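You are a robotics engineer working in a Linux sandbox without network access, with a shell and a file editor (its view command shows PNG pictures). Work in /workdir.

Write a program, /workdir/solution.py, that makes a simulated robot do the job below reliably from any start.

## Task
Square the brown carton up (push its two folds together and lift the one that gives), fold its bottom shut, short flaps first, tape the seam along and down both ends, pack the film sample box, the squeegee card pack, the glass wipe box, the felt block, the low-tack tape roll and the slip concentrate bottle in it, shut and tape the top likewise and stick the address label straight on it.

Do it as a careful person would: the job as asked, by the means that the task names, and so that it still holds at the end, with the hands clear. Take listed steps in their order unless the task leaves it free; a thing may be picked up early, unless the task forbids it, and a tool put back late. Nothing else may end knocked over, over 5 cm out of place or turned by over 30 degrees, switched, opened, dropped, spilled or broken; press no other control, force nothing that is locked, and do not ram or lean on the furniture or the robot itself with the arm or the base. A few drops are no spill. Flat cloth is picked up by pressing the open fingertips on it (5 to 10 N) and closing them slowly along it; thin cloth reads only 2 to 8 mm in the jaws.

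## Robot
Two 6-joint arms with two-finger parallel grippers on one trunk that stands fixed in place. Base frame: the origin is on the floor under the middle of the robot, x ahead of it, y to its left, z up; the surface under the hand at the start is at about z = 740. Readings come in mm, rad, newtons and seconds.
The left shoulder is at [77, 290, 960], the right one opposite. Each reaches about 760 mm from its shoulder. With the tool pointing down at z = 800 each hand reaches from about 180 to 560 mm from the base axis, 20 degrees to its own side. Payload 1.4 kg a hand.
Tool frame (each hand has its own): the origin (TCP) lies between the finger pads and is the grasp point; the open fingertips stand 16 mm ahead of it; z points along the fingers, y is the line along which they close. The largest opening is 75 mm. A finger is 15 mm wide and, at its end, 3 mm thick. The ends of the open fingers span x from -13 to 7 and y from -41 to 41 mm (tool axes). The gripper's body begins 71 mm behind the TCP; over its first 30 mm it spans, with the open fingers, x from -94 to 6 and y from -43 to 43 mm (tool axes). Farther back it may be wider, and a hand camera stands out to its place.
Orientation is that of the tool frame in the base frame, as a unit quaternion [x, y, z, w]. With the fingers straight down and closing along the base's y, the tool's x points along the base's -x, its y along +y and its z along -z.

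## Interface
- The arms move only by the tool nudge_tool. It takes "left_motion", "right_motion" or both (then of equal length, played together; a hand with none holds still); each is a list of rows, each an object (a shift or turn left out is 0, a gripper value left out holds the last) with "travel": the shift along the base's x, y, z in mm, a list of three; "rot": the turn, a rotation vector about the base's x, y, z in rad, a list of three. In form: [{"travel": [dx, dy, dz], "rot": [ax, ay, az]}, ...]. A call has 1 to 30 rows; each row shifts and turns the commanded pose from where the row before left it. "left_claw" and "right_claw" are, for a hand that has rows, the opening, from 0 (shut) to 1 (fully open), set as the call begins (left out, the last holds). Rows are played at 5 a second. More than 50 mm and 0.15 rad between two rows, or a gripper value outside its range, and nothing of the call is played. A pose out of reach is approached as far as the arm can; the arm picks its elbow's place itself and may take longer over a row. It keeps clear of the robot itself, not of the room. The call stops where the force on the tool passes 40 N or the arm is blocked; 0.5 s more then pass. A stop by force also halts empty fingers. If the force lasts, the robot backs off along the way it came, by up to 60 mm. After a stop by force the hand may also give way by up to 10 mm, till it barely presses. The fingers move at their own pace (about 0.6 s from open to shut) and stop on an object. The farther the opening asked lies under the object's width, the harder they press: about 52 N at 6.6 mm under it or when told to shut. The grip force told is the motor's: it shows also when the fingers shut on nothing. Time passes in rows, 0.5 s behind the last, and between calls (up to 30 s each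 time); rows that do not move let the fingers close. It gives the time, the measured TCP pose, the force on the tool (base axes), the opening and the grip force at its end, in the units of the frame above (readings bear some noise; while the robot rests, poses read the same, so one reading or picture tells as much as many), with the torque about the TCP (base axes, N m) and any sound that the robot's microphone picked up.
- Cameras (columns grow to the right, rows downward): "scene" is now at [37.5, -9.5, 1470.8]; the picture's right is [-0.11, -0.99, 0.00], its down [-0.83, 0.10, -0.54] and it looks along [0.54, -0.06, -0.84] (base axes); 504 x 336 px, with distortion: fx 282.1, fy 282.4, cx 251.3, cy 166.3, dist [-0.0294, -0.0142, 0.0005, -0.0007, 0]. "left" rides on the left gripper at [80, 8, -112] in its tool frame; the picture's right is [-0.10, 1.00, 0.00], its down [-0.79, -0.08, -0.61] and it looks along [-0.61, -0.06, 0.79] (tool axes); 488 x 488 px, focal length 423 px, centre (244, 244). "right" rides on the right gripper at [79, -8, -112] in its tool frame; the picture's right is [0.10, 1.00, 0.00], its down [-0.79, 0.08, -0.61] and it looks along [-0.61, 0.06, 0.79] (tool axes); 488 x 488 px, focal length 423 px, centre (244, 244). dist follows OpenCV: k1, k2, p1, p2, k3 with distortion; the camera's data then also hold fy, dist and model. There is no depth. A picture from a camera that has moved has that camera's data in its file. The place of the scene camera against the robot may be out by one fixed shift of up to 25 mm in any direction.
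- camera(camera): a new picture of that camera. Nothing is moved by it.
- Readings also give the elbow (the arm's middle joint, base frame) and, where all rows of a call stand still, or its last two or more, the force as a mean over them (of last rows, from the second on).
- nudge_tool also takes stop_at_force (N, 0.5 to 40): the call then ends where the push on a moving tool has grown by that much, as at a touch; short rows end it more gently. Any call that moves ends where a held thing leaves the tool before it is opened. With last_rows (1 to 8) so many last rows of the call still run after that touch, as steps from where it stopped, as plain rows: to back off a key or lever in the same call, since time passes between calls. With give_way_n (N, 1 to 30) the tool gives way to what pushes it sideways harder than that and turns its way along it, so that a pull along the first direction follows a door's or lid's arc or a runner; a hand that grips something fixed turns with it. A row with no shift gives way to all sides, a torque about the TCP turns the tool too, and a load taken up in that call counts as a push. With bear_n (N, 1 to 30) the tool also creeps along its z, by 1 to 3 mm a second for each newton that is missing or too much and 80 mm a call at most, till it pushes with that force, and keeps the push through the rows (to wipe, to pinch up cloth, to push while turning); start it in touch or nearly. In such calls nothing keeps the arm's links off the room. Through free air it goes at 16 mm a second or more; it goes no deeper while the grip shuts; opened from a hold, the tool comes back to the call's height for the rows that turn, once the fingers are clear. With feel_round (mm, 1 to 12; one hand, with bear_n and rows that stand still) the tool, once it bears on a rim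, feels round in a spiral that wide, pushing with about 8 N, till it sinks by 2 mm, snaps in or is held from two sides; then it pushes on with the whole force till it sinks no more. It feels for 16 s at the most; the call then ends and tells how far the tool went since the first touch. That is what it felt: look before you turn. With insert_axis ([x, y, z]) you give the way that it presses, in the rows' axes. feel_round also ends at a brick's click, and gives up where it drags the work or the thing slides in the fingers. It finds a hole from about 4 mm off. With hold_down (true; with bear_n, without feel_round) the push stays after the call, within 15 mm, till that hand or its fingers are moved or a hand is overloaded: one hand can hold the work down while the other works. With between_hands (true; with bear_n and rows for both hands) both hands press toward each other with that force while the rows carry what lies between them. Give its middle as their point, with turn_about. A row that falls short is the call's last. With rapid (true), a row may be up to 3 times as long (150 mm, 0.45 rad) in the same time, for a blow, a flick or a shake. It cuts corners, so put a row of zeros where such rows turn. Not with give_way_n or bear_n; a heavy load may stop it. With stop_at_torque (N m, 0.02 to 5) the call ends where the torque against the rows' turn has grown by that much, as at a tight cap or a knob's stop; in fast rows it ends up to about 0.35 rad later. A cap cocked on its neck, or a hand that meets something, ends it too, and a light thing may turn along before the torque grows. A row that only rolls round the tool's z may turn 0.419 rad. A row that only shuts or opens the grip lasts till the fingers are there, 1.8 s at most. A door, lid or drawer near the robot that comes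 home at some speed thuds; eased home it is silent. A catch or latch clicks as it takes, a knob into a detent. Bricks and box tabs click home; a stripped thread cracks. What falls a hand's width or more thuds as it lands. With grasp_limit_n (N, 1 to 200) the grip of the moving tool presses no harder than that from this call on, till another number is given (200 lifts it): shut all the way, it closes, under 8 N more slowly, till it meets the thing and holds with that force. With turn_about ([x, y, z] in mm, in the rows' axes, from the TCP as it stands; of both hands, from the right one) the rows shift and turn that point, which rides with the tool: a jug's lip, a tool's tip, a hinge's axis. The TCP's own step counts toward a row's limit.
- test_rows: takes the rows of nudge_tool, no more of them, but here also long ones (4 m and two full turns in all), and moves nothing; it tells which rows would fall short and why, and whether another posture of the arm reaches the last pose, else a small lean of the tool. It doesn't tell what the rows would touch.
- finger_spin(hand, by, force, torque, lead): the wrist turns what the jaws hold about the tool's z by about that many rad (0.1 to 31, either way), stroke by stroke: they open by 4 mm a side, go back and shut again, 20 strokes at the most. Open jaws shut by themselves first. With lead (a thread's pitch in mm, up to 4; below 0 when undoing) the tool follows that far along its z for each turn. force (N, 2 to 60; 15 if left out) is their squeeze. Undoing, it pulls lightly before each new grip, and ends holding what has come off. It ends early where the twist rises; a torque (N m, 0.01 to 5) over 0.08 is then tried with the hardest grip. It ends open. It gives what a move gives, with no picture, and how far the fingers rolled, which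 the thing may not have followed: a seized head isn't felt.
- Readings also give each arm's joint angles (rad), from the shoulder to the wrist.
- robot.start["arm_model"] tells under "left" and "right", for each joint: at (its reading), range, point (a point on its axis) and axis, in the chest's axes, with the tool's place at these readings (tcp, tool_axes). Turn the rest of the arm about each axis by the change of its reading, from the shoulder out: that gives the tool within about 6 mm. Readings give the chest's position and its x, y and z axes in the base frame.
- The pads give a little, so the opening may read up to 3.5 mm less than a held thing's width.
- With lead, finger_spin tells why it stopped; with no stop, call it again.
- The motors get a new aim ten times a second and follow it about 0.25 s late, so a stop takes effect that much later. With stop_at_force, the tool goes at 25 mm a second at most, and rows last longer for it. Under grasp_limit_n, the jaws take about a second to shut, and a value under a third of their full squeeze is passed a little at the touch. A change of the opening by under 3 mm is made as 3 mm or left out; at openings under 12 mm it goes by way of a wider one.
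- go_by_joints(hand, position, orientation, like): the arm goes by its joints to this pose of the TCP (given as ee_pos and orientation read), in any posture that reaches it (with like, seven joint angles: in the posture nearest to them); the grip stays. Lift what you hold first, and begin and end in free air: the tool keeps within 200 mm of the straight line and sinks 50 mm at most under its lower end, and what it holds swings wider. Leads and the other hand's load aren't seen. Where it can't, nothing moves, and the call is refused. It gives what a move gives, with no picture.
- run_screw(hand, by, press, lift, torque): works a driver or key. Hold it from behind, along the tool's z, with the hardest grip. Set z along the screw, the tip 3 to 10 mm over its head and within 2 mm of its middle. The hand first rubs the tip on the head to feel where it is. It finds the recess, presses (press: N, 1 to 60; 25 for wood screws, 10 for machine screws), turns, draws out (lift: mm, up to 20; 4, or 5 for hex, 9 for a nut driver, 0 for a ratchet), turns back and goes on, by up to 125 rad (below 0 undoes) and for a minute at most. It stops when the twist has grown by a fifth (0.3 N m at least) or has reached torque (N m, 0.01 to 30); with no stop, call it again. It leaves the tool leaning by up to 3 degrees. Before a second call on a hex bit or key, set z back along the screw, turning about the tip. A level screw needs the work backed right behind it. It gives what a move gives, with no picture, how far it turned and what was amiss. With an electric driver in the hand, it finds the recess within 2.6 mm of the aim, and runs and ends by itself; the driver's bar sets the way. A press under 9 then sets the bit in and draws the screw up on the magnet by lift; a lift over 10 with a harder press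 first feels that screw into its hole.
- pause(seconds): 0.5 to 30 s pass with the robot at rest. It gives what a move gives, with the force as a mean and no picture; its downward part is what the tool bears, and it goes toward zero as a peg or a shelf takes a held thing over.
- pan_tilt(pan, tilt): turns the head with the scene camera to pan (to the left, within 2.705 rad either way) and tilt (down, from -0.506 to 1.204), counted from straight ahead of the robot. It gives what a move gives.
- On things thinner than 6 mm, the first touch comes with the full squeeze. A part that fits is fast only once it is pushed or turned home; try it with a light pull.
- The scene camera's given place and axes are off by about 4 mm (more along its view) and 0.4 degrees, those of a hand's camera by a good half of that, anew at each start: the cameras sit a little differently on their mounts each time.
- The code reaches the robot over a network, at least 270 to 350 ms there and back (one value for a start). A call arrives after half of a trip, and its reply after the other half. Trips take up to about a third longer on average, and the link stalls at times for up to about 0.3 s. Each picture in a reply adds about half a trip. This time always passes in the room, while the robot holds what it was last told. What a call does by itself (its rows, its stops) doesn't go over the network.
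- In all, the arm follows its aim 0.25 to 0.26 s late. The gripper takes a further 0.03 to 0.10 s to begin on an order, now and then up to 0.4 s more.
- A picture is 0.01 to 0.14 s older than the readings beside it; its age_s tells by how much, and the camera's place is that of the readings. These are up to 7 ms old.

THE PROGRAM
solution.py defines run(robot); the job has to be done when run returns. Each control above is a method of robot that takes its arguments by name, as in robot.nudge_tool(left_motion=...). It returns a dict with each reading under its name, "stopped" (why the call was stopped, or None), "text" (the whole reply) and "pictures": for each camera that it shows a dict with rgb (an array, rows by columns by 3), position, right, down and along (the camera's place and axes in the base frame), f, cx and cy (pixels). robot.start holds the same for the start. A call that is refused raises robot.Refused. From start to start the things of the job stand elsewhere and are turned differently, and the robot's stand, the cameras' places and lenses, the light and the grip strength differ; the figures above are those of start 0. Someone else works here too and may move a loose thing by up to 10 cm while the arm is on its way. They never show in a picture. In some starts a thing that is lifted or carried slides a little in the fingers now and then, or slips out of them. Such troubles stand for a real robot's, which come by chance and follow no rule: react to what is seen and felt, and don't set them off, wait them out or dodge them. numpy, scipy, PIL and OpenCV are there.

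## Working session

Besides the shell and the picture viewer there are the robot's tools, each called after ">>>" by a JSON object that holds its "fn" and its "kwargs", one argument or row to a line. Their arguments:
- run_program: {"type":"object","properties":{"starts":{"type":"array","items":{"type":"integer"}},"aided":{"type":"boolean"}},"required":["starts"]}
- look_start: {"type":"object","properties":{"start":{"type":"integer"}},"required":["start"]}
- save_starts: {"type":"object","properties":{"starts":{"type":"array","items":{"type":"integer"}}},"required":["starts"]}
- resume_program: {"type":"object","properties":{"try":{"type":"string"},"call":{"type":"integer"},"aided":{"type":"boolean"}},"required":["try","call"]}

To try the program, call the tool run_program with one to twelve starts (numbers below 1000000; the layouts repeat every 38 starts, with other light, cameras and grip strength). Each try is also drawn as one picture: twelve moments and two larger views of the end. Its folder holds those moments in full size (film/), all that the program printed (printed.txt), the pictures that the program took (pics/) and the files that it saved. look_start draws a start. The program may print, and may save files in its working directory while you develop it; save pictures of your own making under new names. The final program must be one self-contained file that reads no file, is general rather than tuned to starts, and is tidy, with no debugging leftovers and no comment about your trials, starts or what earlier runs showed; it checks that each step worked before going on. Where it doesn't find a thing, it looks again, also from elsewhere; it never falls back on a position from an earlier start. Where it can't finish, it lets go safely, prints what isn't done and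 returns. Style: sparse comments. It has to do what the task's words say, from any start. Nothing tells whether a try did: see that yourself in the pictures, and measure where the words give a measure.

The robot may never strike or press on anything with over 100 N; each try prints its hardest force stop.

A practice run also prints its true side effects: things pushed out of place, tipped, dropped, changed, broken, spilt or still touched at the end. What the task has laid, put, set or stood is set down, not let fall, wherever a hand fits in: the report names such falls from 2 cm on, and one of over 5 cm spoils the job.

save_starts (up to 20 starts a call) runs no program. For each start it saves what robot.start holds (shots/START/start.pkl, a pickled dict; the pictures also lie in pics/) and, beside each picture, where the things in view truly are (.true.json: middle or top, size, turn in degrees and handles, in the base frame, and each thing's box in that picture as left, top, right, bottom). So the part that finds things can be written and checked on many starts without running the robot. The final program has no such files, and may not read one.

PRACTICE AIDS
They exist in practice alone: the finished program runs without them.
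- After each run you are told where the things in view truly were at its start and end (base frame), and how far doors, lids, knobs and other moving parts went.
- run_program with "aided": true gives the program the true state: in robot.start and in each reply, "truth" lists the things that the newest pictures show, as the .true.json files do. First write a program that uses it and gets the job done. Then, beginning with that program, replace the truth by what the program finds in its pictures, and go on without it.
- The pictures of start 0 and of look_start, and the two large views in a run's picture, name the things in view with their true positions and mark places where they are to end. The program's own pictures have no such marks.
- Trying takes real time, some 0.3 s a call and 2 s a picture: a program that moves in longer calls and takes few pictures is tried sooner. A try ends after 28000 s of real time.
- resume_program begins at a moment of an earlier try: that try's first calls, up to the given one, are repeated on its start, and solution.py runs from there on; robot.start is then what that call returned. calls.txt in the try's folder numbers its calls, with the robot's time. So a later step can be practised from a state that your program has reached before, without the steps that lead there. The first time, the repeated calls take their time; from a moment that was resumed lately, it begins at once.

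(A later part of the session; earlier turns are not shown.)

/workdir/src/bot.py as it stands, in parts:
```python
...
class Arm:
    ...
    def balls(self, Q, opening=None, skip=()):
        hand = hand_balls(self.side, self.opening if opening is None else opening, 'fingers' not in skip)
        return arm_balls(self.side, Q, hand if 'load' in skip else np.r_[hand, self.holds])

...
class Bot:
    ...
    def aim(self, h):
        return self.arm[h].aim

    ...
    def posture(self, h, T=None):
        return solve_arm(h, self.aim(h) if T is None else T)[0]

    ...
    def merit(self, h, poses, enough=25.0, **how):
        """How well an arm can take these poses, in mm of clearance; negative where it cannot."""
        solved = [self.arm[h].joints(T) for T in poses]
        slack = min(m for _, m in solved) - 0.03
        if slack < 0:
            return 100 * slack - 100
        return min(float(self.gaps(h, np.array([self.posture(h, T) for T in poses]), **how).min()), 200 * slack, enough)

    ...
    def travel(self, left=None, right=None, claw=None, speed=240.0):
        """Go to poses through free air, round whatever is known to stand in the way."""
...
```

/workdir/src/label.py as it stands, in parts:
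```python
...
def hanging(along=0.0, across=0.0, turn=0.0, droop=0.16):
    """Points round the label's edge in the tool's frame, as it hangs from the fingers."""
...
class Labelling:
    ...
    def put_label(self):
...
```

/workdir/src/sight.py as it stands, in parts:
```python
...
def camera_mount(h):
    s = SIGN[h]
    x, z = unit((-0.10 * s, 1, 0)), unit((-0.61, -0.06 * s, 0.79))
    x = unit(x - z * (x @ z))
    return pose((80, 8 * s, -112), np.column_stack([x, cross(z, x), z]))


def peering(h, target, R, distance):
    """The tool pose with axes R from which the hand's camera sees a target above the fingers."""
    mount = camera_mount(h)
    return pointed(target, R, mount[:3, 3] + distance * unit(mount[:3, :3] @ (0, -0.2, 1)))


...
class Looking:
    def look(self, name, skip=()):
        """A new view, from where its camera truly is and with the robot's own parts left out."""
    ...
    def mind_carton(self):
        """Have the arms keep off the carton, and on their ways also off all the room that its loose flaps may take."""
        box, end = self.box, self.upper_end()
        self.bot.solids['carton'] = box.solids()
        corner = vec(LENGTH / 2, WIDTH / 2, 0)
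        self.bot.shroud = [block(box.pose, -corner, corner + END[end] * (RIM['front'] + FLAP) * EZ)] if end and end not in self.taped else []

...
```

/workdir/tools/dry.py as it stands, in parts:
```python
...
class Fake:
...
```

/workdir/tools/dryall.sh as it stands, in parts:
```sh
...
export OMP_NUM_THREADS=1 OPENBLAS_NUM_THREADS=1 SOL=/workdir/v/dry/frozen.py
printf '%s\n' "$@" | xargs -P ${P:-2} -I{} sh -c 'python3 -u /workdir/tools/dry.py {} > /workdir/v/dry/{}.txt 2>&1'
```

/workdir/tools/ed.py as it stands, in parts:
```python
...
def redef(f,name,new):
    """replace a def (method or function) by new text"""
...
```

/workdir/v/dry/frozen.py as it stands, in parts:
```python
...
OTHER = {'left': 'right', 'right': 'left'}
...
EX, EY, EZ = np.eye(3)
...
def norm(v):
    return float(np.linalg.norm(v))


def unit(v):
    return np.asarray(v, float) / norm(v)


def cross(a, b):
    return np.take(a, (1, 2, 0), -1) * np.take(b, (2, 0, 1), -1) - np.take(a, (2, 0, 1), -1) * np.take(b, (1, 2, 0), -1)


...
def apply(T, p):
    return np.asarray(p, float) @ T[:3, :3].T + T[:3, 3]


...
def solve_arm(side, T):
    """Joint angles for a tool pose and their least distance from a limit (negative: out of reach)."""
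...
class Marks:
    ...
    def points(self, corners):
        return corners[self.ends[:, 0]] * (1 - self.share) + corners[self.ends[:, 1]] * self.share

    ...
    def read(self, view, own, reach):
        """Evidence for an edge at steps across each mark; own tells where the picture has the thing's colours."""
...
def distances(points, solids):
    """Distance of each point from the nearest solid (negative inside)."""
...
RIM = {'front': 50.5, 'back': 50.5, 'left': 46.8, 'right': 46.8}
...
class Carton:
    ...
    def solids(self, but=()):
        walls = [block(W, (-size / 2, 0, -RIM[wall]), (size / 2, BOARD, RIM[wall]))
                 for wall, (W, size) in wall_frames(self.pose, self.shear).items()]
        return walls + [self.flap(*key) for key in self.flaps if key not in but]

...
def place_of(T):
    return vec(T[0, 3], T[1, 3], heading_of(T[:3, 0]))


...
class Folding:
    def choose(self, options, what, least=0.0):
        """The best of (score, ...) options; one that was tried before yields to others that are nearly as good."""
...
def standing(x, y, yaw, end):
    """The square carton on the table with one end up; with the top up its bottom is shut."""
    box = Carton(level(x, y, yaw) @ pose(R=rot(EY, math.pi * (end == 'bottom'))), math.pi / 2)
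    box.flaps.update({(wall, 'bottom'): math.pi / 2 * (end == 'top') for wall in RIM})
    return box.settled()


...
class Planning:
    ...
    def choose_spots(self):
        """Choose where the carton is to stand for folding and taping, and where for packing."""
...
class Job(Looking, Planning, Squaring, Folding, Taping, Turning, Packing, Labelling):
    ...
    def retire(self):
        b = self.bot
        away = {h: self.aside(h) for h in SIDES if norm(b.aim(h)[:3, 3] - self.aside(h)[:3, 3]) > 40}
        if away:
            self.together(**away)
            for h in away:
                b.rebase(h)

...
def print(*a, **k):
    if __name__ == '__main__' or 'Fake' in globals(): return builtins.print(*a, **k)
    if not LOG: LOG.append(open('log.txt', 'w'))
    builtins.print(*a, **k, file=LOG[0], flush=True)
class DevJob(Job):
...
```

```bash
cd /workdir; cat src/pack.py
```

```text
# ---------------------------------------------------------------- packing

class Good:
    """A thing to pack. Its pose is the middle of its underside, x along its long side; its colour begins at the height grey."""

    def __init__(self, name, size, hue, printed, slot, grip, grey=0.0):
        self.name, self.size, self.hue, self.printed = name, vec(*size), hue, printed
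        self.slot, self.grip, self.grey = vec(*slot), grip, grey
        self.is_round = size[0] == size[1]
        self.wide = min(size[1] + 22, 75)
        self.pose = None

    def grips(self):
        length, _, height = self.size
        low = itertools.product((0, -10, -20, 20, 32, 42, 48), [0] if length < 80 else [0, -0.25 * length], [max(7, height / 3)])
        return [self.grip, *low] + [(56, 0, 42)] * int(height > 60)

    def solid(self, P=None):
        half = self.size / 2
        return block(self.pose if P is None else P, (-half[0], -half[1], 0), (half[0], half[1], self.size[2]))

    def body(self):
        return beads([self.solid(np.eye(4))], 18)

    def hand(self, kind):
        """Balls that fill the open hand at a grip and above it."""
        return np.concatenate([placed(T, hand_balls('left', self.wide)) for T in (grip_on(*kind), hover(grip_on(*kind)))])

    def shape(self, P):
        radius, height = self.size[0] / 2, self.size[2]
        if not self.is_round:
            return [cuboid(*block(P, (-radius, -self.size[1] / 2, self.grey), (radius, self.size[1] / 2, height)))]
        return [drum(P, radius, 0, height)] if height < 2 * radius else [drum(P, radius, 0, 50), drum(P, 10.5, 50, height)]


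def all_goods():
    """In packing order. The slot is on the carton's floor; the grip is lean, place along and height of the fingertips."""
    return [Good('glass wipe box', (70, 48, 28), (180, 16, 0.25), True, (70, 23, 0), (35, -8, 8)),
            Good('low-tack tape roll', (52, 52, 19), (50, 7, 0.35), False, (72, -31, 0), (35, -5, 7)),
            Good('squeegee card pack', (88, 54, 18), (22, 6, 0.4), True, (-18, 20, 0), (8, 30, 6)),
            Good('film sample box', (140, 36, 36), (219, 12, 0.33), True, (-30, -29, 0), (0, 34, 21)),
            Good('felt block', (70, 36, 24), (33, 5, 0.25), False, (-2, -28, 36), (0, 4, 8), grey=16),
            Good('slip concentrate bottle', (34, 34, 71), (95, 20, 0.25), True, (0, 19, 18), (0, 0, 24))]


def grip_on(lean, along, height):
    return pointed((along, 0, height), leaning(0, rad(lean), math.pi))


def hover(T):
    return shifted(T, 8 * EZ - 62 * T[:3, 2])


class Packing:
    def place_good(self, good, P):
        good.pose = P
        self.bot.solids[good.name] = [good.solid()]

    def find_good(self, good, h):
        """Look at a good from close by; True if it lies about where it was thought to."""
        before = place_of(good.pose)
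        x = self.confirm(h, good.name, lambda x: good.shape(level(*x)), lambda view: good_colours(view, good, good.pose[:3, 3]),
                         before, (8, 8, 1e-3 if good.is_round else 0.1))
        if x is not None:
            self.place_good(good, level(*x))
        return x is not None and norm((x - before) * (1, 1, 60)) < 15

    def waiting(self):
        return [good for good in self.goods if good.name not in self.done]

    def besides(self, *names):
        return [solid for name, group in self.bot.solids.items() if name not in names for solid in group]

    def without_goods(self):
        return self.supposing(self.box, [good.name for good in self.goods])

    def best_grip(self, good, kinds=None, G=None):
        """How best to take a good that lies at G with the left hand: a score, its frame for that grip, and the grip."""
        G, best = good.pose if G is None else G, (-100, None, None)
        outward = heading_of(G[:3, 3] - foot('left')) - heading_of(G[:3, 0])
        turns = outward + np.radians([0, 25, -25, 50, -50, 80, -80]) if good.is_round else (0, math.pi)
        for turn, kind in itertools.product(turns, kinds or good.grips()):
            P = G @ pose(R=rot(EZ, turn))
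            T, cost = P @ grip_on(*kind), 0.1 * abs(kind[0]) + 0.05 * abs(kind[1]) + abs(wrap(turn - outward))
            if 14 - cost > best[0] and solve_arm('left', T)[1] > -0.03:
                score = self.bot.merit('left', [T, hover(T), shifted(T, 40 * EZ)], 14, skip=['arm', 'table', good.name], opening=good.wide)
                best = max(best, (score - cost, P, kind), key=rating)
        return best

    def take(self, good, P, kind):
        """Grasp and lift a good; False if it has been moved meanwhile or is not in the fingers."""
        b, grip = self.bot, grip_on(*kind)
        self.alone('left', hover(P @ grip), claw={'left': good.wide})
        b.settle('left', within=2)
        before = good.pose
        if not self.find_good(good, 'left'):
            return False
        T = good.pose @ inv(before) @ P @ grip
        b.move(left=shifted(T, (good.size[2] + 8 - kind[2]) * EZ), speed=80)
        b.settle('left', within=2, tries=2)
        stop = b.move(left=T, speed=50)
        if not stop and norm(b.error('left')) < 9:
            b.settle('left', within=2.5, tries=1)
            b.move(claw={'left': 0}, rest=4, grasp_limit_n=25)
        self.note('gripped w%.1f' % b.width('left')) #DEV
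        if abs(b.width('left') - good.size[1] + 1.5) > 5:
            b.move(claw={'left': good.wide}, rest=2)
            b.move(left=[shifted(T, (good.size[2] + 8 - kind[2]) * EZ), hover(T)], speed=90)
            return False
        del b.solids[good.name]
        b.arm['left'].grasp(0.6, np.zeros(3), placed(inv(grip), good.body()), good.wide)
        b.move(left=shifted(T, 40 * EZ), speed=90)
        return True

    def let_go(self, good, P):
        self.bot.arm['left'].release()
        self.bot.move(claw={'left': good.size[1] + 8}, rest=2)
        self.place_good(good, P)

    def access(self, good):
        """Balls that fill the room which the hand needs at a good."""
        with self.without_goods():
            _, P, kind = self.best_grip(good)
        return np.zeros((0, 4)) if P is None else placed(P, good.hand(kind))

    def free_spots(self, good):
        """Places on the table for a good, out of the carton's way and if possible out of the way to the other goods."""
        fixed, body = self.besides(*[other.name for other in self.goods]), good.body()[:, :3]
        needed = np.concatenate([self.zone] + [self.access(other) for other in self.waiting() if other is not good])
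        for reach, bearing, turn in itertools.product(range(270, 675, 25), range(-27, 75, 5), (0, 30, -30)):
            P = pose(foot('left') + reach * rot(EZ, rad(bearing)) @ EX, rot(EZ, rad(bearing + turn)))
            solid, points = good.solid(P), apply(P, body)
            room = min(self.on_table(points), 20)
            if room > 0 and self.off_work([solid]) > 6 and distances(points, fixed).min() > 28:
                hindrance = np.clip(8 - (distances(needed[:, :3], [solid]) - needed[:, 3]).min(), 0, 25)
                yield room - 0.6 * hindrance - 0.05 * abs(turn) + 5e-4 * good.grip[0] * reach, P

    def lane(self, good, aside):
        """Places on the table along which a good can slide to where the left hand can take it, or else just aside."""
        start, origin = good.pose[:3, 3], np.array((20, 12))
        grid = start + 20.0 * np.stack(np.meshgrid(np.arange(-20, 12), np.arange(-12, 32), [0], indexing='ij'), -1)[:, :, 0]
        body = grid[:, :, None] + beads([good.solid()], 20)[:, :3] - start
        room = distances(body, self.besides(good.name)).min(-1) - 10
        fixed = distances(body, self.besides(*[other.name for other in self.goods])).min(-1) - 10
        reach = [np.linalg.norm(grid - foot(h), axis=-1) for h in SIDES]
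        edge = np.minimum(body[..., :2] - self.bounds[0], self.bounds[1] - body[..., :2]).min((-1, -2))
        toll = 1 + np.clip(25 - room, 0, 40) ** 2 / 60 + 30 * (np.minimum(*reach) > 725)
        toll[(fixed < min(5, fixed[tuple(origin)] - 1)) | (edge < min(15, edge[tuple(origin)] - 1))] = 1e4
        cost, steps = np.full(toll.shape, 1e4), np.hypot(*np.mgrid[-1:2, -1:2])
        cost[tuple(origin)] = 0
        for _ in range(70):
            cost = np.minimum(cost, ndimage.grey_erosion(cost, structure=-steps, mode='nearest') + toll)
        ends = (reach[0] < 680) & (grid[..., 1] > self.pack_spot[1] + 110) if aside else reach[0] < 620
        for cell in sorted(np.argwhere(ends & (cost < 1e4) & (cost > 4) & (room > 12)), key=lambda cell: cost[tuple(cell)])[:200]:
            G = shifted(good.pose, grid[tuple(cell)] - start)
            if self.off_work([good.solid(G)]) > 12 if aside else all(self.best_grip(good, G=shifted(G, k * EX))[0] > 3 for k in (15, 0)):
                cost, cells = np.pad(cost, 1, constant_values=1e5), []
                while (cell != origin).any():
                    cells.insert(0, grid[tuple(cell)])
                    cell = cell + np.unravel_index(np.argmin(cost[cell[0]:cell[0] + 3, cell[1]:cell[1] + 3] + steps), (3, 3)) - 1
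                return cells
        return []

    def drags(self, good, aside=False):
        """Ways to draw a good along its lane with a fingertip on its top; they lose a point for each place left out."""
        b, lane = self.bot, self.lane(good, aside) if good.size[2] < good.size[0] else []
        for h, lean, roll, veer in itertools.product(SIDES, (35, 48, 60, 15), (180, 120, -120), (0, 20, -20)) if lane else []:
            onward = unit(lane[min(2, len(lane) - 1)] - good.pose[:3, 3])
            top = (good.size[2] + 3) * EZ - onward * (19 if good.is_round else 0.2 * good.size[1])
            T, *path = (pointed(spot + top, leaning(heading_of(spot - foot(h)) + rad(veer), rad(lean), rad(roll))) for spot in [good.pose[:3, 3], *lane])
            if b.merit(h, [T, shifted(T, 35 * EZ)], skip=['arm', good.name], opening=0) > 2:
                path = list(itertools.takewhile(lambda U: b.merit(h, [U], skip=['arm', good.name], opening=0) > 0, path))
                if path:
                    yield len(path) - len(lane) - 3 * (h == 'right') - 0.01 * (abs(lean - 35) + abs(veer)), h, lean, roll, T, path

    def drag(self, good, aside=False):
        b = self.bot
        h, _, _, T, path = self.choose(self.drags(good, aside), 'reach the ' + good.name, -40)
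        self.alone(h, shifted(T, 35 * EZ), claw={h: 0})
        before = good.pose[:3, 3]
        if not self.find_good(good, h):
            return
        off = good.pose[:3, 3] - before
        b.move(**{h: shifted(T, off + 12 * EZ)}, speed=60)
        b.settle(h)
        b.move(**{h: shifted(T, off)}, speed=30)
        b.move(press={h: -4.5 * EZ}, least=3)
        for k in range(0, len(path), 3):
            stop = b.move(**{h: [shifted(U, off * 0.7 ** (k + i)) for i, U in enumerate(path[k:k + 3])]}, speed=50)
            self.note('dragged') #DEV
            if stop or b.error(h)[2] < -12 or norm(b.error(h)) > 25:
                break
        self.place_good(good, shifted(good.pose, (b.at(h)[:3, 3] - T[:3, 3] - off) * (1, 1, 0)))
        b.move(press={h: np.zeros(3)}, least=2)
        b.move(**{h: shifted(b.aim(h), 35 * EZ)}, speed=80)
        self.find_good(good, h)

    def shifts(self, good, ready):
        """Ways to lift a good on to a free spot, grouped by the other goods that would have to go first."""
        others, spots = [other for other in self.waiting() if other is not good], list(self.free_spots(good))
        solids, groups = [other.solid() for other in others], collections.defaultdict(list)
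        room, spots = np.array([spot[0] for spot in spots]), np.array([spot[1] for spot in spots]).reshape(-1, 4, 4)

        def reached(kind):
            return np.array([solve_arm('left', T)[1] > 0.05 for T in spots @ grip_on(*kind)], bool)
        apart, later, handy = gaps_to(solids, good.body(), spots) - 15, gaps_to(solids, good.hand(good.grip), spots) - 4, reached(good.grip)
        if ready:
            room, spots, apart = room[handy], spots[handy], np.minimum(apart, later)[:, handy]
        else:
            room = room - 15 * ~(handy & (later > 2).all(0))
        for kind in good.grips():
            score, P, _ = self.best_grip(good, [kind])
            gaps = np.minimum(apart, gaps_to(solids, good.hand(kind), spots))
            if score < -6:
                with self.without_goods():
                    score, P, _ = self.best_grip(good, [kind])
                gaps = gaps if score < -6 else np.minimum(gaps, gaps_to(solids, good.hand(kind), P[None]) - 4)
            for k in np.flatnonzero(reached(kind)) if score >= -6 else []:
                hinder = tuple(other for other, gap in zip(others, gaps[:, k]) if gap < 2)
                groups[hinder].append((room[k] + score + 0.5 * gaps[gaps[:, k] >= 2, k].min(initial=15), (P, kind, spots[k])))
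        return groups

    def next_shift(self, good, ready, depth=2):
        """The good to move next so that this one gets to a free spot, or to one from which it can be packed, and how."""
        packing = {'packing': standing(*self.pack_spot, 'top').solids()}

        def rated(bound, way):
            _, kind, Q = way
            with self.without_goods():
                room = self.bot.merit('left', [Q @ grip_on(*kind), hover(Q @ grip_on(*kind))], skip=['arm', 'table'], opening=good.wide, instead=packing)
                handy = not ready or self.best_grip(good, [good.grip], Q)[0] > 2
            return bound + 0.5 * min(room - 15, 0) if room > 2 and handy else -1e3
        groups, zone = self.shifts(good, ready), self.zone
        for hinder in sorted(groups, key=lambda hinder: 50 * len(hinder) - max(groups[hinder], key=rating)[0])[:4]:
            score, way = lazy_best(groups[hinder], rated) if depth >= len(hinder) else (-1e3, None)
            if score > -1e3 and not hinder:
                return good, *way
            if score > -1e3:
                P, kind, Q = way
                self.zone = np.r_[zone, placed(P, good.hand(kind)), placed(Q, np.r_[good.body(), good.hand(kind), good.hand(good.grip if ready else kind)])]
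                shift, self.zone = self.next_shift(hinder[0], False, depth - 1), zone
                if shift:
                    return shift
        return None

    def shift_good(self, good, ready=False):
        b = self.bot
        with self.without_goods():
            graspable = self.best_grip(good)[0] >= -6
        shift = graspable and self.next_shift(good, ready)
        if not shift:
            return self.drag(good, aside=graspable and not ready)
        good, P, kind, Q = shift
        grip = grip_on(*kind)
        print('   shift', good.name, kind, good.pose[:2, 3], '->', Q[:2, 3]) #DEV
        if self.take(good, P, kind):
            b.travel(left=shifted(Q @ grip, 40 * EZ))
            b.move(left=shifted(Q @ grip, 12 * EZ), speed=80)
            b.settle('left', within=2, tries=1)
            b.move(left=Q @ grip, speed=30)
            self.let_go(good, Q)
            b.move(left=hover(Q @ grip), speed=100)

    def floor(self):
        """Frame on the carton's floor, x along it and away from the left shoulder."""
        B = self.box.pose
        x = B[:3, 0] * np.sign(B[:3, 0] @ (B[:3, 3] - foot('left')))
        return pose(apply(B, (0, 0, -RIM['left'])), np.column_stack([x, cross(EZ, x), EZ]))

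    def way_in(self, good, K):
        """Tool poses from above the flaps down to the good's slot, each with the most room."""
        b = self.bot
        lean, along, height = good.grip
        spot = good.slot + (along, 0, height)
        cant = rot(EX, math.asin(np.sign(spot[1]) * max(0, abs(spot[1]) + good.size[1] / 2 - 42) / 80))
        path = [K @ pointed(spot + 3 * EZ, cant @ leaning(0, rad(lean), math.pi))]
        while apply(path[0], b.arm['left'].holds[:, :3])[:, 2].min() < TABLE + 205:
            def options():
                for dx, dy, tilt in itertools.product((0, -4, 4, -9, 9), (0, -0.25 * spot[1] * (len(path) > 2)), (0, -3, 3, 7)):
                    if len(path) > 1 or not tilt:
                        T = K @ pointed(spot + (dx, dy, 22), cant @ leaning(0, rad(lean + tilt), math.pi))
                        score = b.merit('left', [T], 18, skip=['arm', *[g.name for g in self.goods]], opening=good.size[1] + 8)
                        yield score - 0.05 * (abs(dx) + abs(tilt)), vec(dx, dy, 22), tilt, T
            score, step, tilt, T = max(options(), key=rating)
            spot, lean = spot + step, lean + tilt
            path.insert(0, T)
        return path

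    def pack(self, good):
        b = self.bot
        for _ in range(10):
            self.bring(self.pack_spot, 40)
            self.zone = beads(self.box.solids(), 30)
            score, P, kind = self.best_grip(good, [good.grip])
            if score < -3:
                self.shift_good(good, ready=True)
            elif self.take(good, P, kind):
                break
        else:
            raise Trouble('could not take the ' + good.name)
        self.survey()
        K = self.floor()
        path = self.way_in(good, K)
        b.travel(left=path[0])
        self.shot('carried', 'left') #DEV
        if self.stirred():
            raise Trouble('the carton has been moved')
        b.move(left=path[1:3], speed=60)
        b.settle('left', within=2)
        b.move(left=path[3:-2], speed=45)
        b.settle('left', within=2.5, tries=1)
        b.move(left=path[-2:], speed=30)
        self.note('in') #DEV
        self.let_go(good, K @ pose(good.slot))
        b.move(left=path[-2::-1], speed=80)
        self.survey()
        for packed in self.goods if good is self.goods[-1] else []:
            b.solids.pop(packed.name, None)
```

```bash
cd /workdir; cat tools/pics.py; python3 tools/pics.py 079_92 135 136 140; cp v/a.png v/a1.png;  python3 tools/pics.py 079_79 139 140 144; grep -h "held label\|label at" runs/079_*/log.txt runs/07[5-7]*/log.txt
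```

```text
"""pics.py RUN n n .. : saved views side by side -> v/a.png (scene views cropped)"""
import pickle,cv2,numpy as np,glob,sys
a=[x for x in sys.argv[2:] if x[0]!='-']; S=int(__import__("os").environ.get("S",0)) or 400 if len(a)>2 else 480; ims=[]
R=sorted(glob.glob("/workdir/runs/%s_start%s*"%(sys.argv[1].split("_")[0].zfill(3),(sys.argv[1].split("_")+[""])[1])))[0]
for n in a:
    d=pickle.load(open(R+'/v%03d.pkl'%int(n),'rb')); im=d['rgb']
    im=cv2.resize(im,(S,S),interpolation=cv2.INTER_AREA) if im.shape[0]>400 else cv2.resize(im[0:336,84:420] if '-w' in sys.argv else im[50:270,160:380],(S,S),interpolation=cv2.INTER_CUBIC)
    ims.append(cv2.putText(im.copy(),n,(4,18),0,0.6,(255,255,0),2))
k=3 if len(ims)>4 or len(ims)==3 else 2
ims+=[ims[0]*0]*(-len(ims)%k)
cv2.imwrite('/workdir/v/a.png',np.vstack([np.hstack(ims[i:i+k]) for i in range(0,len(ims),k)])[...,::-1])
   held label v133 [-2.3  0.1  0.1 10.9] 0.9809524 [30, 43, 29]
   label at [-0.8 33.   0. ] 0.13612264574860286
   held label v128 [ 9.2  0.6 -3.1 11.4] 0.9740712 [6, 5, 26]
   label at [ 9.5 31.   0. ] 0.4448557640287078
   held label v142 [-4.5  1.3 -0.2 10.5] 0.9825627 [9, 8, 8]
   label at [-8.3 30.7  0. ] 0.22908700308978316
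   held label v126 [ 0.9  0.1 -0.5 11. ] 0.98219764 [5, 5, 5]
   label at [ 1.8 31.9  0. ] 1.2141225310646726
   held label v121 [-3.2  0.2  0.4 10.8] 0.97260505 [7, 9, 6]
   label at [-4.9 33.2  0. ] 0.3085755036998853
   held label v151 [-2.2  2.1  0.2  9. ] 0.9594648 [6, 12, 15]
   label at [-4.5 25.4  0. ] 1.8193658551792447
   held label v133 [-3.6  2.3  0.5 10.9] 0.98459136 [6, 49, 5]
   label at [-3.1 32.5  0. ] 0.036561798250524816
   held label v140 [  0.4   1.6 -17.2   7.8] 0.9252451 [10, 8, 14]
   label at [-1.4 17.1  0. ] 16.80341280732679
   held label v136 [  2.4   1.7 -13.2   9.3] 0.85624015 [3, 3, 3]
   label at [ 7.6 17.3  0. ] 12.761271968865232
   held label v142 [ 0.5  1.6  0.6 10.4] 0.9793033 [8, 6, 5]
   label at [-3.5 30.9  0. ] 1.086811090555246
   held label v118 [21.5 37.5 57.2 18.7] nan [19, 267, 163]
   held label v122 [ 4.1  2.9 -0.6 10.9] 0.99007374 [5, 79, 4]
   label at [ 0.7 27.8  0. ] 3.264812292362586
   held label v152 [ 5.9  4.9  0.3 10.2] 0.9870588 [12, 9, 11]
   label at [-0.6 29.1  0. ] 0.07987501927625748
   held label v133 [ 1.8 -2.8 -1.2 10.9] 0.9826693 [6, 18, 5]
   label at [-0.3 28.1  0. ] 0.17527816238211938
   held label v128 [-2.9 -1.4 -0.4  9.3] 0.98356855 [5, 5, 5]
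   label at [-3.4 18.8  0. ] 4.499323900512884
   held label v135 [-1.2  0.8  0.3 10.9] 0.97859603 [4, 4, 4]
   label at [-1.1 31.2  0. ] 1.6285310477558819
   held label v138 [0.8 0.3 2.4 8.9] 0.931862 [10, 12, 10]
   label at [-2.7 32.6  0. ] 1.9261201098935543
   held label v130 [ 2.8  6.1 -1.1 10.2] 0.91334355 [10, 10, 13]
   label at [ 0.8 29.1  0. ] 0.46151262168352897
   held label v135 [ 4.2  1.3 -0.4 10.9] 0.98184615 [4, 4, 3]
   label at [ 2.3 22.3  0. ] 2.993991834846964
   held label v135 [ 0.2  2.4  2.7 10.5] 0.8143198 [7, 12, 8]
   label at [ 0.5 29.6  0. ] 2.9350685537950616
```

View /workdir/v/a1.png

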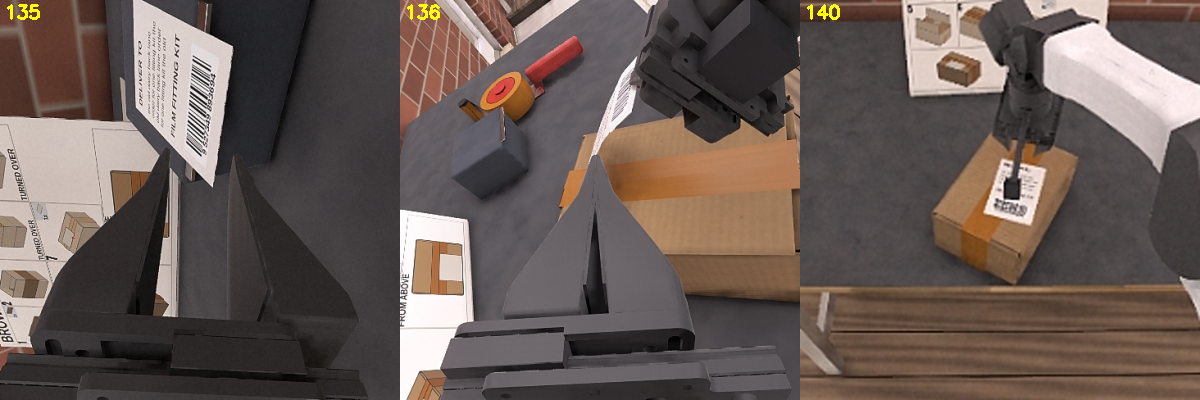

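```bash
cd /workdir; export OMP_NUM_THREADS=1; tools/e <<'E'
redef('sight','vantage','''
def vantage(self, h, points, skip=(), distance=340.0, facing=EZ):
    """A view of some points from above and from the side they face, taken with a hand's camera past the other arm and the carton."""
    b, target = self.bot, np.mean(points, 0)
    centres, radii = b.arm[OTHER[h]].balls(b.posture(OTHER[h]), skip=skip)

    def options():
        for k, R in enumerate(Rotation.random(12000, np.random.default_rng(0)).as_matrix()):
            farther = k % 2
            T = peering(h, target, R, distance + 110 * farther)
            eye = apply(T, camera_mount(h)[:3, 3])
            steep = min(unit(eye - target)[2], unit(eye - target) @ facing + 0.1)
            if steep > 0.48 and solve_arm(h, T)[1] > 0.12:
                rays = np.linspace(points, [eye] * len(points), 20)[3:].reshape(-1, 3)
                sight = min((np.linalg.norm(rays[:, None] - centres, axis=-1) - radii).min(), distances(rays, b.solids['carton']).min())
                room = b.merit(h, [T], 45) - 25
                yield min(room, sight, 10) + 25 * steep - 5 * farther if room > -8 else -100, k, round(steep, 2), T
    b.travel(**{h: self.choose(options(), 'look from close by', -30)[-1]})
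    return self.look(h, skip)
''')
sub('label',"""        view = self.vantage('left', apply(T, hanging()[[8, 9, 22, 23]]), ['load'])
""","""        points = apply(T, hanging()[[8, 9, 22, 23]])
        facing = unit(cross(points[2] - points[0], points[1] - points[0]))
        view = self.vantage('left', points, ['load'], facing=facing * np.sign(facing[2]))
""")
E
cat > /tmp/v3.py <<'E'
import sys,os
lays=sys.argv[1:]
sys.argv=sys.argv[:1]
exec(open('/workdir/tools/dry.py').read())
for lay in lays:
    print('==',lay)
    F=Fake(lay); j=DevJob(F); b=j.bot; j.retire(); j.choose_spots()
    for g in j.goods: b.solids.pop(g.name)
    j.taped={'top','bottom'}; j.box=standing(*j.tape_spot,'top'); j.box.flaps.update({(w,'top'):math.pi/2 for w in RIM}); j.mind_carton()
    try: j.put_label()
    except Trouble as e: print(e)
    print('box',place_of(j.box.pose),b.aim('right')[:3,2].round(2))
E
python3 /tmp/v3.py 3 16 22 24 27 33 0 | grep "==\|close by\|lay the\|^box\|found\|no "
```

```text
== 3
   choose lay the label [19.3]
   choose look from close by [18.9, 1345, 0.9]
box [500.  -70.    2.6] [ 0.4 -0.2 -0.9]
== 16
   choose lay the label [19.3]
   choose look from close by [18.9, 1345, 0.9]
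box [500.  -70.    2.6] [ 0.4 -0.2 -0.9]
== 22
   choose lay the label [19.3]
   choose look from close by [30.1, 7256, 0.8]
box [470.  -70.    2.6] [ 0.1 -0.1 -1. ]
== 24
   choose lay the label [19.3]
   choose look from close by [8.6, 11211, 0.8]
box [425.  -85.    2.4] [-0.1  0.1 -1. ]
== 27
   choose lay the label [19.3]
   choose look from close by [8.6, 11211, 0.8]
box [425.  -85.    2.4] [-0.1  0.1 -1. ]
== 33
   choose lay the label [19.3]
   choose look from close by [8.6, 11211, 0.8]
box [425.  -85.    2.4] [-0.1  0.1 -1. ]
== 0
   choose lay the label [19.3]
   choose look from close by [8.6, 11211, 0.8]
box [425.  -85.    2.4] [-0.1  0.1 -1. ]
```

```bash
cd /workdir; W=190 tools/lg 79_62 'CK low-tack' 'nowhere' | grep -v "^ *survey" | head -70
```

```text
CK low-tack tape roll 774s call +344
 choose reach the squeegee card pack [0.0, 'left', 35, 180]
 confirm v71 0.76 0.98 [601. 245. 749.]
 dragged 788s box 377,38,792 yaw-39 sh89 Fb90 Lb89 Rb89 Ft-2 | l e6,3,1 F3,1,2 
 confirm v72 0.87 0.96 [568. 224. 749.]
 confirm v73 0.96 0.98 [567. 224. 749.]
 gripped w52.7 805s box 377,38,792 yaw-39 sh89 Fb90 Lb89 Rb89 Ft-2 | l e-1,0,-5 F1,1,-2 
 carried v75 w 52.7
 INHAND [818.5] squeegee [30. -1. 4.] -> [27. -1. 4.] w52.7
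 in 827s box 377,38,792 yaw-39 sh89 Bb90 Fb90 Lb89 Rb89 Ft-2 | 
CK squeegee card pack 833s call +379
 confirm v78 0.97 0.98 [362. 380. 758.]
 gripped w35.6 849s box 377,38,792 yaw-39 sh89 Bb90 Fb90 Lb89 Ft-2 | l e0,0,-1 F0,1,-5 
 >> [855.9] stopped in row 6 (left hand): the held thing left the tool; the commanded pose is now the measured one
film sample box: a thing slipped out of the left hand
CK trouble 856s call +391
 poster [687.75, 35.17, -0.01, 0.52, 422.8, 303.87]
 stock v81 film 1.76 [447 252] err [-2. -3.] -3
 stock v81 felt 1.79 [529 359] err [ 0. -2.] -2
 stock v81 slip 1.58 [276 467] err [2. 3.] 0
 confirm v82 0.97 0.98 [449. 256. 758.]
 gripped w35.6 876s box 377,38,792 yaw-39 sh89 Bb90 Fb90 Lb89 Rb89 Ft-2 | 
 carried v84 w 35.6
 in 896s box 377,38,792 yaw-39 sh89 Bb90 Fb90 Lb89 Rb89 | 
CK film sample box 902s call +415
 confirm v87 0.89 0.98 [528. 359. 760.]
 gripped w35.6 918s box 377,38,792 yaw-38 sh89 Fb90 Lb89 Rb89 Ft-2 | l e-2,-1,-3 F0,0,-1 
 carried v89 w 35.6
 in 936s box 377,38,792 yaw-39 sh89 Bb90 Fb90 Lb89 Rb89 | 
CK felt block 942s call +437
 confirm v92 0.79 0.92 [273. 466. 783.]
 gripped w32.9 956s box 377,38,792 yaw-38 sh89 Fb90 Lb89 Ft-2 | l e-3,0,-3 F0,0,-4 r e1,-1,-3 F0,0,-2 
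 >> [962.5] stopped in row 6 (left hand): the held thing left the tool; the commanded pose is now the measured one
slip concentrate bottle: a thing slipped out of the left hand
CK trouble 962s call +446
 poster [687.74, 35.16, -0.01, 0.52, 422.76, 303.87]
 stock v95 slip 1.12 MISSING 
 confirm v96 0.26 0.36 [344. 436. 783.]
 poster [687.74, 35.16, -0.01, 0.52, 422.71, 303.86]
 stock v98 slip 1.12 MISSING 
 seek slip concentrate bottle [273.4 466.2]
 choose look from close by [29.8, 9824]
 stock v99 slip 0.81 MISSING 
 seek slip concentrate bottle [336. 500.]
 choose look from close by [29.9, 11976]
 stock v100 slip 1.43 [367 457] err [-0. 5.] 0
 confirm v101 0.36 0.65 [354. 436. 783.]
 poster [687.72, 35.17, -0.01, 0.52, 422.74, 303.88]
 stock v103 slip 1.11 MISSING 
 seek slip concentrate bottle [366.5 457.3]
 choose look from close by [29.8, 774]
 stock v104 slip 1.54 [369 453] err [3. 1.] 0
 confirm v105 0.36 0.66 [354. 435. 783.]
 poster [687.73, 35.17, -0.01, 0.52, 422.79, 303.88]
 stock v107 slip 1.12 MISSING 
 seek slip concentrate bottle [369.3 453.4]
 choose look from close by [29.8, 4746]
 stock v108 slip 1.44 [366 436] err [ -0. -16.] 0
 confirm v109 0.31 0.63 [373. 437. 783.]
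 poster [687.73, 35.15, -0.01, 0.52, 422.72, 303.88]
 stock v111 slip 1.12 MISSING 
 seek slip concentrate bottle [366.3 435.7]
 choose look from close by [29.9, 9512]
 stock v112 slip 1.49 [364 453] err [-2. 1.] 0
 confirm v113 0.30 0.69 [361. 441. 783.]
 gripped w0.0 1062s box 377,38,792 yaw-38 sh89 Fb90 Lb89 Ft-2 | l e0,0,8 F0,0,8 
 confirm v114 0.34 0.68 [380. 423. 783.]
 poster [687.73, 35.16, -0.01, 0.52, 422.75, 303.88]
 stock v116 slip 1.11 MISSING 
 seek slip concentrate bottle [364.4 453.3]
```

```bash
cd /workdir; W=190 tools/lg 79_65 'CK glass wipe' 'could not' | grep -v "^ *survey" | head -60; W=190 tools/lg 79_65 'CK plan' 'CK make room' | grep  "shift\|spots\|clearing"; grep spots runs/079_start65/log.txt
```

```text
CK glass wipe box 801s call +378
 shift low-tack tape roll (48, 0, 7) [687.4 41. ] -> [679.2 332.4]
 confirm v68 0.00 0.00 [687. 41. 750.]
 poster [747.35, -69.38, -0.02, 0.51, 421.9, 304.04]
 stock v70 low-t 0.92 MISSING 
 stock v70 squee 1.63 [539 189] err [ 1. -0.] -0
 stock v70 film 1.76 [633 162] err [-4. -3.] 3
 stock v70 felt 1.78 [354 265] err [ 1. -2.] 3
 stock v70 slip 1.66 [420 452] err [ 0. -1.] 0
 seek low-tack tape roll [687.4 41. ]
 choose look from close by [28.8, 11304]
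 stock v71 low-t 1.43 [678 183] err [-1. 0.] 0
 shift squeegee card pack (20, 0, 7) [538.5 189.2] -> [529.7 283.6]
 confirm v72 0.94 0.98 [537. 188. 749.]
 gripped w52.9 841s box 387,45,792 yaw-39 sh88 Bb90 Fb90 Lb89 Rb89 | l e-3,1,-3 F-1,0,-1 r e-3,0,0 F0,0,0 
 shift squeegee card pack (0, np.float64(-22.0), 7) [529.7 283.6] -> [525.4 365.4]
 confirm v73 0.92 0.98 [532. 284. 749.]
 gripped w52.8 861s box 387,45,792 yaw-39 sh88 Bb90 Fb90 Lb89 Rb89 | l e-3,-1,-3 F-1,0,0 r e-3,0,0 F0,0,0 
 shift squeegee card pack (0, np.float64(-22.0), 7) [525.4 365.4] -> [518. 405.7]
 confirm v74 0.90 0.97 [526. 368. 749.]
 gripped w52.8 882s box 387,45,792 yaw-39 sh88 Fb90 Lb89 Rb89 | l e-3,-1,-1 F-1,0,0 r e-3,0,0 F-1,0,0 
 shift squeegee card pack (0, np.float64(-22.0), 7) [518. 405.7] -> [529.7 283.6]
 confirm v75 0.90 0.97 [517. 406. 749.]
 gripped w52.8 903s box 387,45,792 yaw-39 sh88 Fb90 Lb89 Rb89 | r e-4,0,0 F-1,0,0 
 shift squeegee card pack (0, np.float64(-22.0), 7) [529.7 283.6] -> [525.4 365.4]
 confirm v76 0.92 0.98 [528. 282. 749.]
 gripped w52.8 924s box 387,45,792 yaw-39 sh88 Bb90 Fb90 Lb89 Rb89 | r e-4,0,-1 F-1,0,0 
 INHAND [929.5] squeegee [-21. -1. 12.] -> [-20. 3. 12.] w52.8
 shift squeegee card pack (0, np.float64(-22.0), 7) [525.4 365.4] -> [518. 405.7]
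 confirm v77 0.89 0.96 [524. 368. 749.]
 gripped w52.9 946s box 387,45,792 yaw-39 sh88 Fb90 Lb89 Rb89 | r e-4,0,0 F-1,0,0 
 shift squeegee card pack (0, np.float64(-22.0), 7) [518. 405.7] -> [529.7 283.6]
 confirm v78 0.89 0.97 [520. 409. 749.]
 gripped w52.8 970s box 387,45,792 yaw-39 sh88 Fb90 Lb89 Rb89 | l e-1,0,-4 F0,0,-1 r e-4,0,0 F-1,0,0 
 INHAND [975.8] squeegee [-24. 1. 10.] -> [-24. -2. 10.] w52.8
 shift squeegee card pack (0, np.float64(-22.0), 7) [529.7 283.6] -> [525.4 365.4]
 confirm v79 0.90 0.98 [532. 282. 749.]
 gripped w52.8 996s box 387,45,792 yaw-39 sh88 Bb90 Fb90 Lb89 Rb89 | l e-1,0,-3 F-1,-1,0 r e-4,0,0 F-1,0,0 
 INHAND [998.8] squeegee [-23. -1. 10.] -> [-23. 3. 11.] w52.8
 shift squeegee card pack (0, np.float64(-22.0), 7) [525.4 365.4] -> [518. 405.7]
 confirm v80 0.89 0.96 [526. 370. 749.]
 gripped w52.8 1020s box 387,45,792 yaw-39 sh88 Fb90 Lb89 Rb89 | l e-2,0,-4 F0,0,0 r e-4,1,0 F-1,0,0 
low-tack tape roll: could not take the low-tack tape roll
 clearing felt block [391. 177.8]
 shift felt block (0, 0, np.float64(8.0)) [391. 177.8] -> [352.8 264. ]
 clearing slip concentrate bottle [661.2 141.4]
 shift slip concentrate bottle (42, 0, np.float64(23.666666666666668)) [661.2 141.4] -> [423.6 454.3]
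 clearing film sample box [ 669.3 -160.8]
   spots [ 452.5 -127.4 -111.8] [425. -85. 138.] [385.4  45.7 142. ]
```

```bash
cd /workdir; W=190 tools/lg 79_68 'CK felt' 'zzz' | grep -v "^ *survey" | head -30; W=190 tools/lg 79_68 'CK look' 'CK felt' | grep  "shift\|spots\|clearing\|CK"; echo; W=190 tools/lg 79_67 'CK turn it' 'CK glass' | grep -v "^ *survey" | head -70
```

```text
CK felt block 1044s call +521
 best None
slip concentrate bottle: found no way to reach the slip concentrate bottle
CK trouble 1044s call +521
 poster [786.77, -67.74, 0.0, 0.51, 422.97, 303.98]
 stock v101 slip 1.50 [381 441] err [0. 5.] 0
 best None
slip concentrate bottle: found no way to reach the slip concentrate bottle
CK trouble 1053s call +527
 poster [786.78, -67.75, 0.0, 0.51, 422.94, 303.96]
 stock v103 slip 1.51 [381 442] err [0. 5.] 0
 best None
slip concentrate bottle: found no way to reach the slip concentrate bottle
CK trouble 1059s call +532
 poster [786.74, -67.75, 0.0, 0.51, 422.94, 303.98]
 stock v105 slip 1.51 [381 441] err [0. 5.] 0
 best None
slip concentrate bottle: found no way to reach the slip concentrate bottle
CK trouble 1064s call +537
CK look round 106s call +54
 spots [ 504. -196.1 -95.4] [425. -85. 138.] [398.3 63.1 145. ]
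CK plan the work 106s call +54
 clearing felt block [356.2 196.1]
 shift felt block (0, 4, 8) [356.2 196.1] -> [421.9 223.1]
 clearing glass wipe box [494. 112.9]
 shift glass wipe box (20, 0, np.float64(9.333333333333334)) [494. 112.9] -> [615.4 428.2]
 clearing slip concentrate bottle [355.6 94.1]
 shift slip concentrate bottle (0, 0, 24) [355.6 94.1] -> [377.6 434.8]
CK make room 210s call +100
CK square the carton up 324s call +158
CK stand it bottom up 355s call +171
CK shut bottom 361s call +173
CK trouble 361s call +173
CK shut bottom 367s call +180
CK shut bottom 396s call +191
CK shut bottom 434s call +203
CK shut bottom 463s call +214
CK shut bottom 544s call +247
CK gun bottom 580s call +267
CK held 598s call +278
CK side 653s call +303
CK down 666s call +309
CK fold and tape the bottom 704s call +324
CK turn it over 765s call +355
 shift glass wipe box (20, 0, np.float64(9.333333333333334)) [616.7 429.6] -> [581.2 140.7]
 shift glass wipe box (20, 0, np.float64(9.333333333333334)) [616.8 426.2] -> [581.2 140.7]
CK glass wipe box 847s call +409
CK low-tack tape roll 882s call +427
CK squeegee card pack 923s call +451
 shift film sample box (-10, 0, np.float64(12.0)) [570.1 172.9] -> [429.5 319.4]
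CK film sample box 1008s call +500
CK felt block 1044s call +521

CK turn it over 828s call +364
 choose reach the glass wipe box [-3.1, 'right', 48, 180]
 confirm v68 0.58 0.98 [637. -7. 754.]
 choose reach the glass wipe box [-7.3, 'left', 48, 180]
 confirm v69 0.74 0.96 [626. -10. 754.]
 dragged 855s box 378,45,792 yaw-38 sh88 Bb90 Fb90 Lb89 Rb93 Ft-3 | l e-17,4,-25 F1,-1,0 
 confirm v70 0.40 0.75 [645. 3. 754.]
 poster [712.47, -90.43, 0.09, 0.52, 423.3, 304.43]
 stock v72 glass 1.53 [623 -14] err [-4. 2.] 7
 stock v72 low-t 1.87 [358 358] err [-3. -1.] 0
 stock v72 squee 1.48 [508 181] err [-2. 1.] 1
 stock v72 film 1.75 [642 234] err [-4. 0.] 1
 stock v72 felt 1.65 [625 130] err [-1. 2.] 2
 stock v72 slip 1.66 [323 267] err [-3. -2.] 0
 choose reach the glass wipe box [-12.4, 'left', 60, 180]
 confirm v73 0.57 0.98 [629. -8. 754.]
 choose reach the glass wipe box [-9.3, 'left', 48, 180]
 confirm v74 0.72 0.96 [626. -10. 754.]
 choose reach the glass wipe box [-13.4, 'right', 60, 180]
 confirm v75 0.78 0.99 [624. -19. 754.]
 >> [893.1] stopped in row 9 (right hand): the force on the tool passed its limit at 40 N (the readings are from after the stop); the commanded pose is now the measured one
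 dragged 893s box 377,46,792 yaw-38 sh88 Bb90 Fb90 Rb93 Ft-3 | l e-1,3,1 F0,1,1 stopped in row 9 (right hand): the force on the tool passed its limit at 40 N (the readings are from after the
 confirm v76 0.75 0.98 [621. -10. 754.]
 choose reach the glass wipe box [-13.0, 'right', 35, 180]
 confirm v77 0.92 0.97 [625. -14. 754.]
 dragged 910s box 377,46,792 yaw-38 sh88 Bb90 Fb90 Rb93 Ft-3 | l e-1,3,1 F0,1,1 r e8,-8,0 F1,-1,4 
 confirm v78 0.93 0.98 [594. 22. 754.]
 choose reach the glass wipe box [-7.2, 'left', 35, 180]
 confirm v79 0.76 0.97 [593. 23. 754.]
 dragged 932s box 377,46,792 yaw-39 sh88 Bb90 Fb90 Lb89 Rb93 Ft-3 | l e4,-6,0 F1,-1,3 r e-3,1,-1 F0,0,-1 
 dragged 934s box 377,46,792 yaw-39 sh88 Bb90 Fb90 Lb89 Rb93 Ft-3 | l e4,-3,0 F1,-1,4 r e-3,1,-1 F0,0,-1 
 confirm v80 0.82 0.97 [539. 97. 754.]
 shift glass wipe box (20, 0, np.float64(9.333333333333334)) [538.9 97.1] -> [629.2 329.8]
 confirm v81 0.03 0.00 [637. 108. 754.]
 rebase left [5.9 4.6 3.5]
 poster [712.46, -90.41, 0.09, 0.52, 423.32, 304.46]
 stock v83 glass 0.00 MISSING 
 stock v83 low-t 1.87 [358 358] err [-3. -1.] 0
 stock v83 squee 1.50 [524 163] err [ 15. -17.] 88
 stock v83 film 1.75 [643 234] err [-3. 1.] 1
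 stock v83 felt 1.70 [624 130] err [-2. 1.] -0
 stock v83 slip 1.68 [323 267] err [-3. -2.] 0
 seek glass wipe box [538.9 97.1]
 choose look from close by [29.9, 9240]
 stock v84 glass 1.94 [540 96] err [1. 0.] -0
 choose reach the glass wipe box [-0.2, 'left', 15, 180]
 confirm v85 0.87 0.97 [539. 96. 754.]
 dragged 974s box 372,43,792 yaw-40 sh88 Bb90 Fb90 Lb89 Rb93 Ft-3 | l e5,-7,-2 F1,-1,2 r e-4,2,-1 F0,0,-1 
 dragged 977s box 372,43,792 yaw-40 sh88 Bb90 Fb90 Lb89 Rb93 Ft-3 | l e6,-6,-2 F1,-1,2 r e-4,2,-1 F0,0,-1 
 confirm v86 0.92 0.97 [448. 189. 754.]
 shift glass wipe box (-20, 0, np.float64(9.333333333333334)) [447.9 188.8] -> [342.5 450.2]
 confirm v87 0.97 0.98 [447. 189. 754.]
 gripped w46.8 993s box 372,43,792 yaw-40 sh88 Bb90 Fb90 Lb89 Rb93 Ft-3 | r e-4,2,-2 F0,0,-2 
glass wipe box: could not take the glass wipe box
CK trouble 1004s call +454
 poster [712.48, -90.39, 0.09, 0.52, 423.29, 304.51]
 stock v89 glass 1.78 [337 450] err [-2. -2.] -0
 stock v89 low-t 1.87 [358 358] err [-3. -1.] 0
 stock v89 squee 1.64 [497 240] err [-0. 1.] -3
 stock v89 film 1.79 [643 234] err [-3. 1.] 2
 stock v89 felt 1.69 [625 130] err [-1. 2.] 4
 stock v89 slip 1.68 [323 267] err [-3. -2.] 0
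 confirm v90 0.96 0.97 [341. 453. 754.]
 gripped w46.6 1028s box 372,43,792 yaw-40 sh88 Bb90 Fb90 Lb89 Ft-3 | l e-1,-1,-2 F2,0,-6 
 carried v92 w 46.6
 in 1050s box 372,43,792 yaw-40 sh88 Bb90 Fb90 Lb89 Rb92 | 
CK glass wipe box 1056s call +484
```

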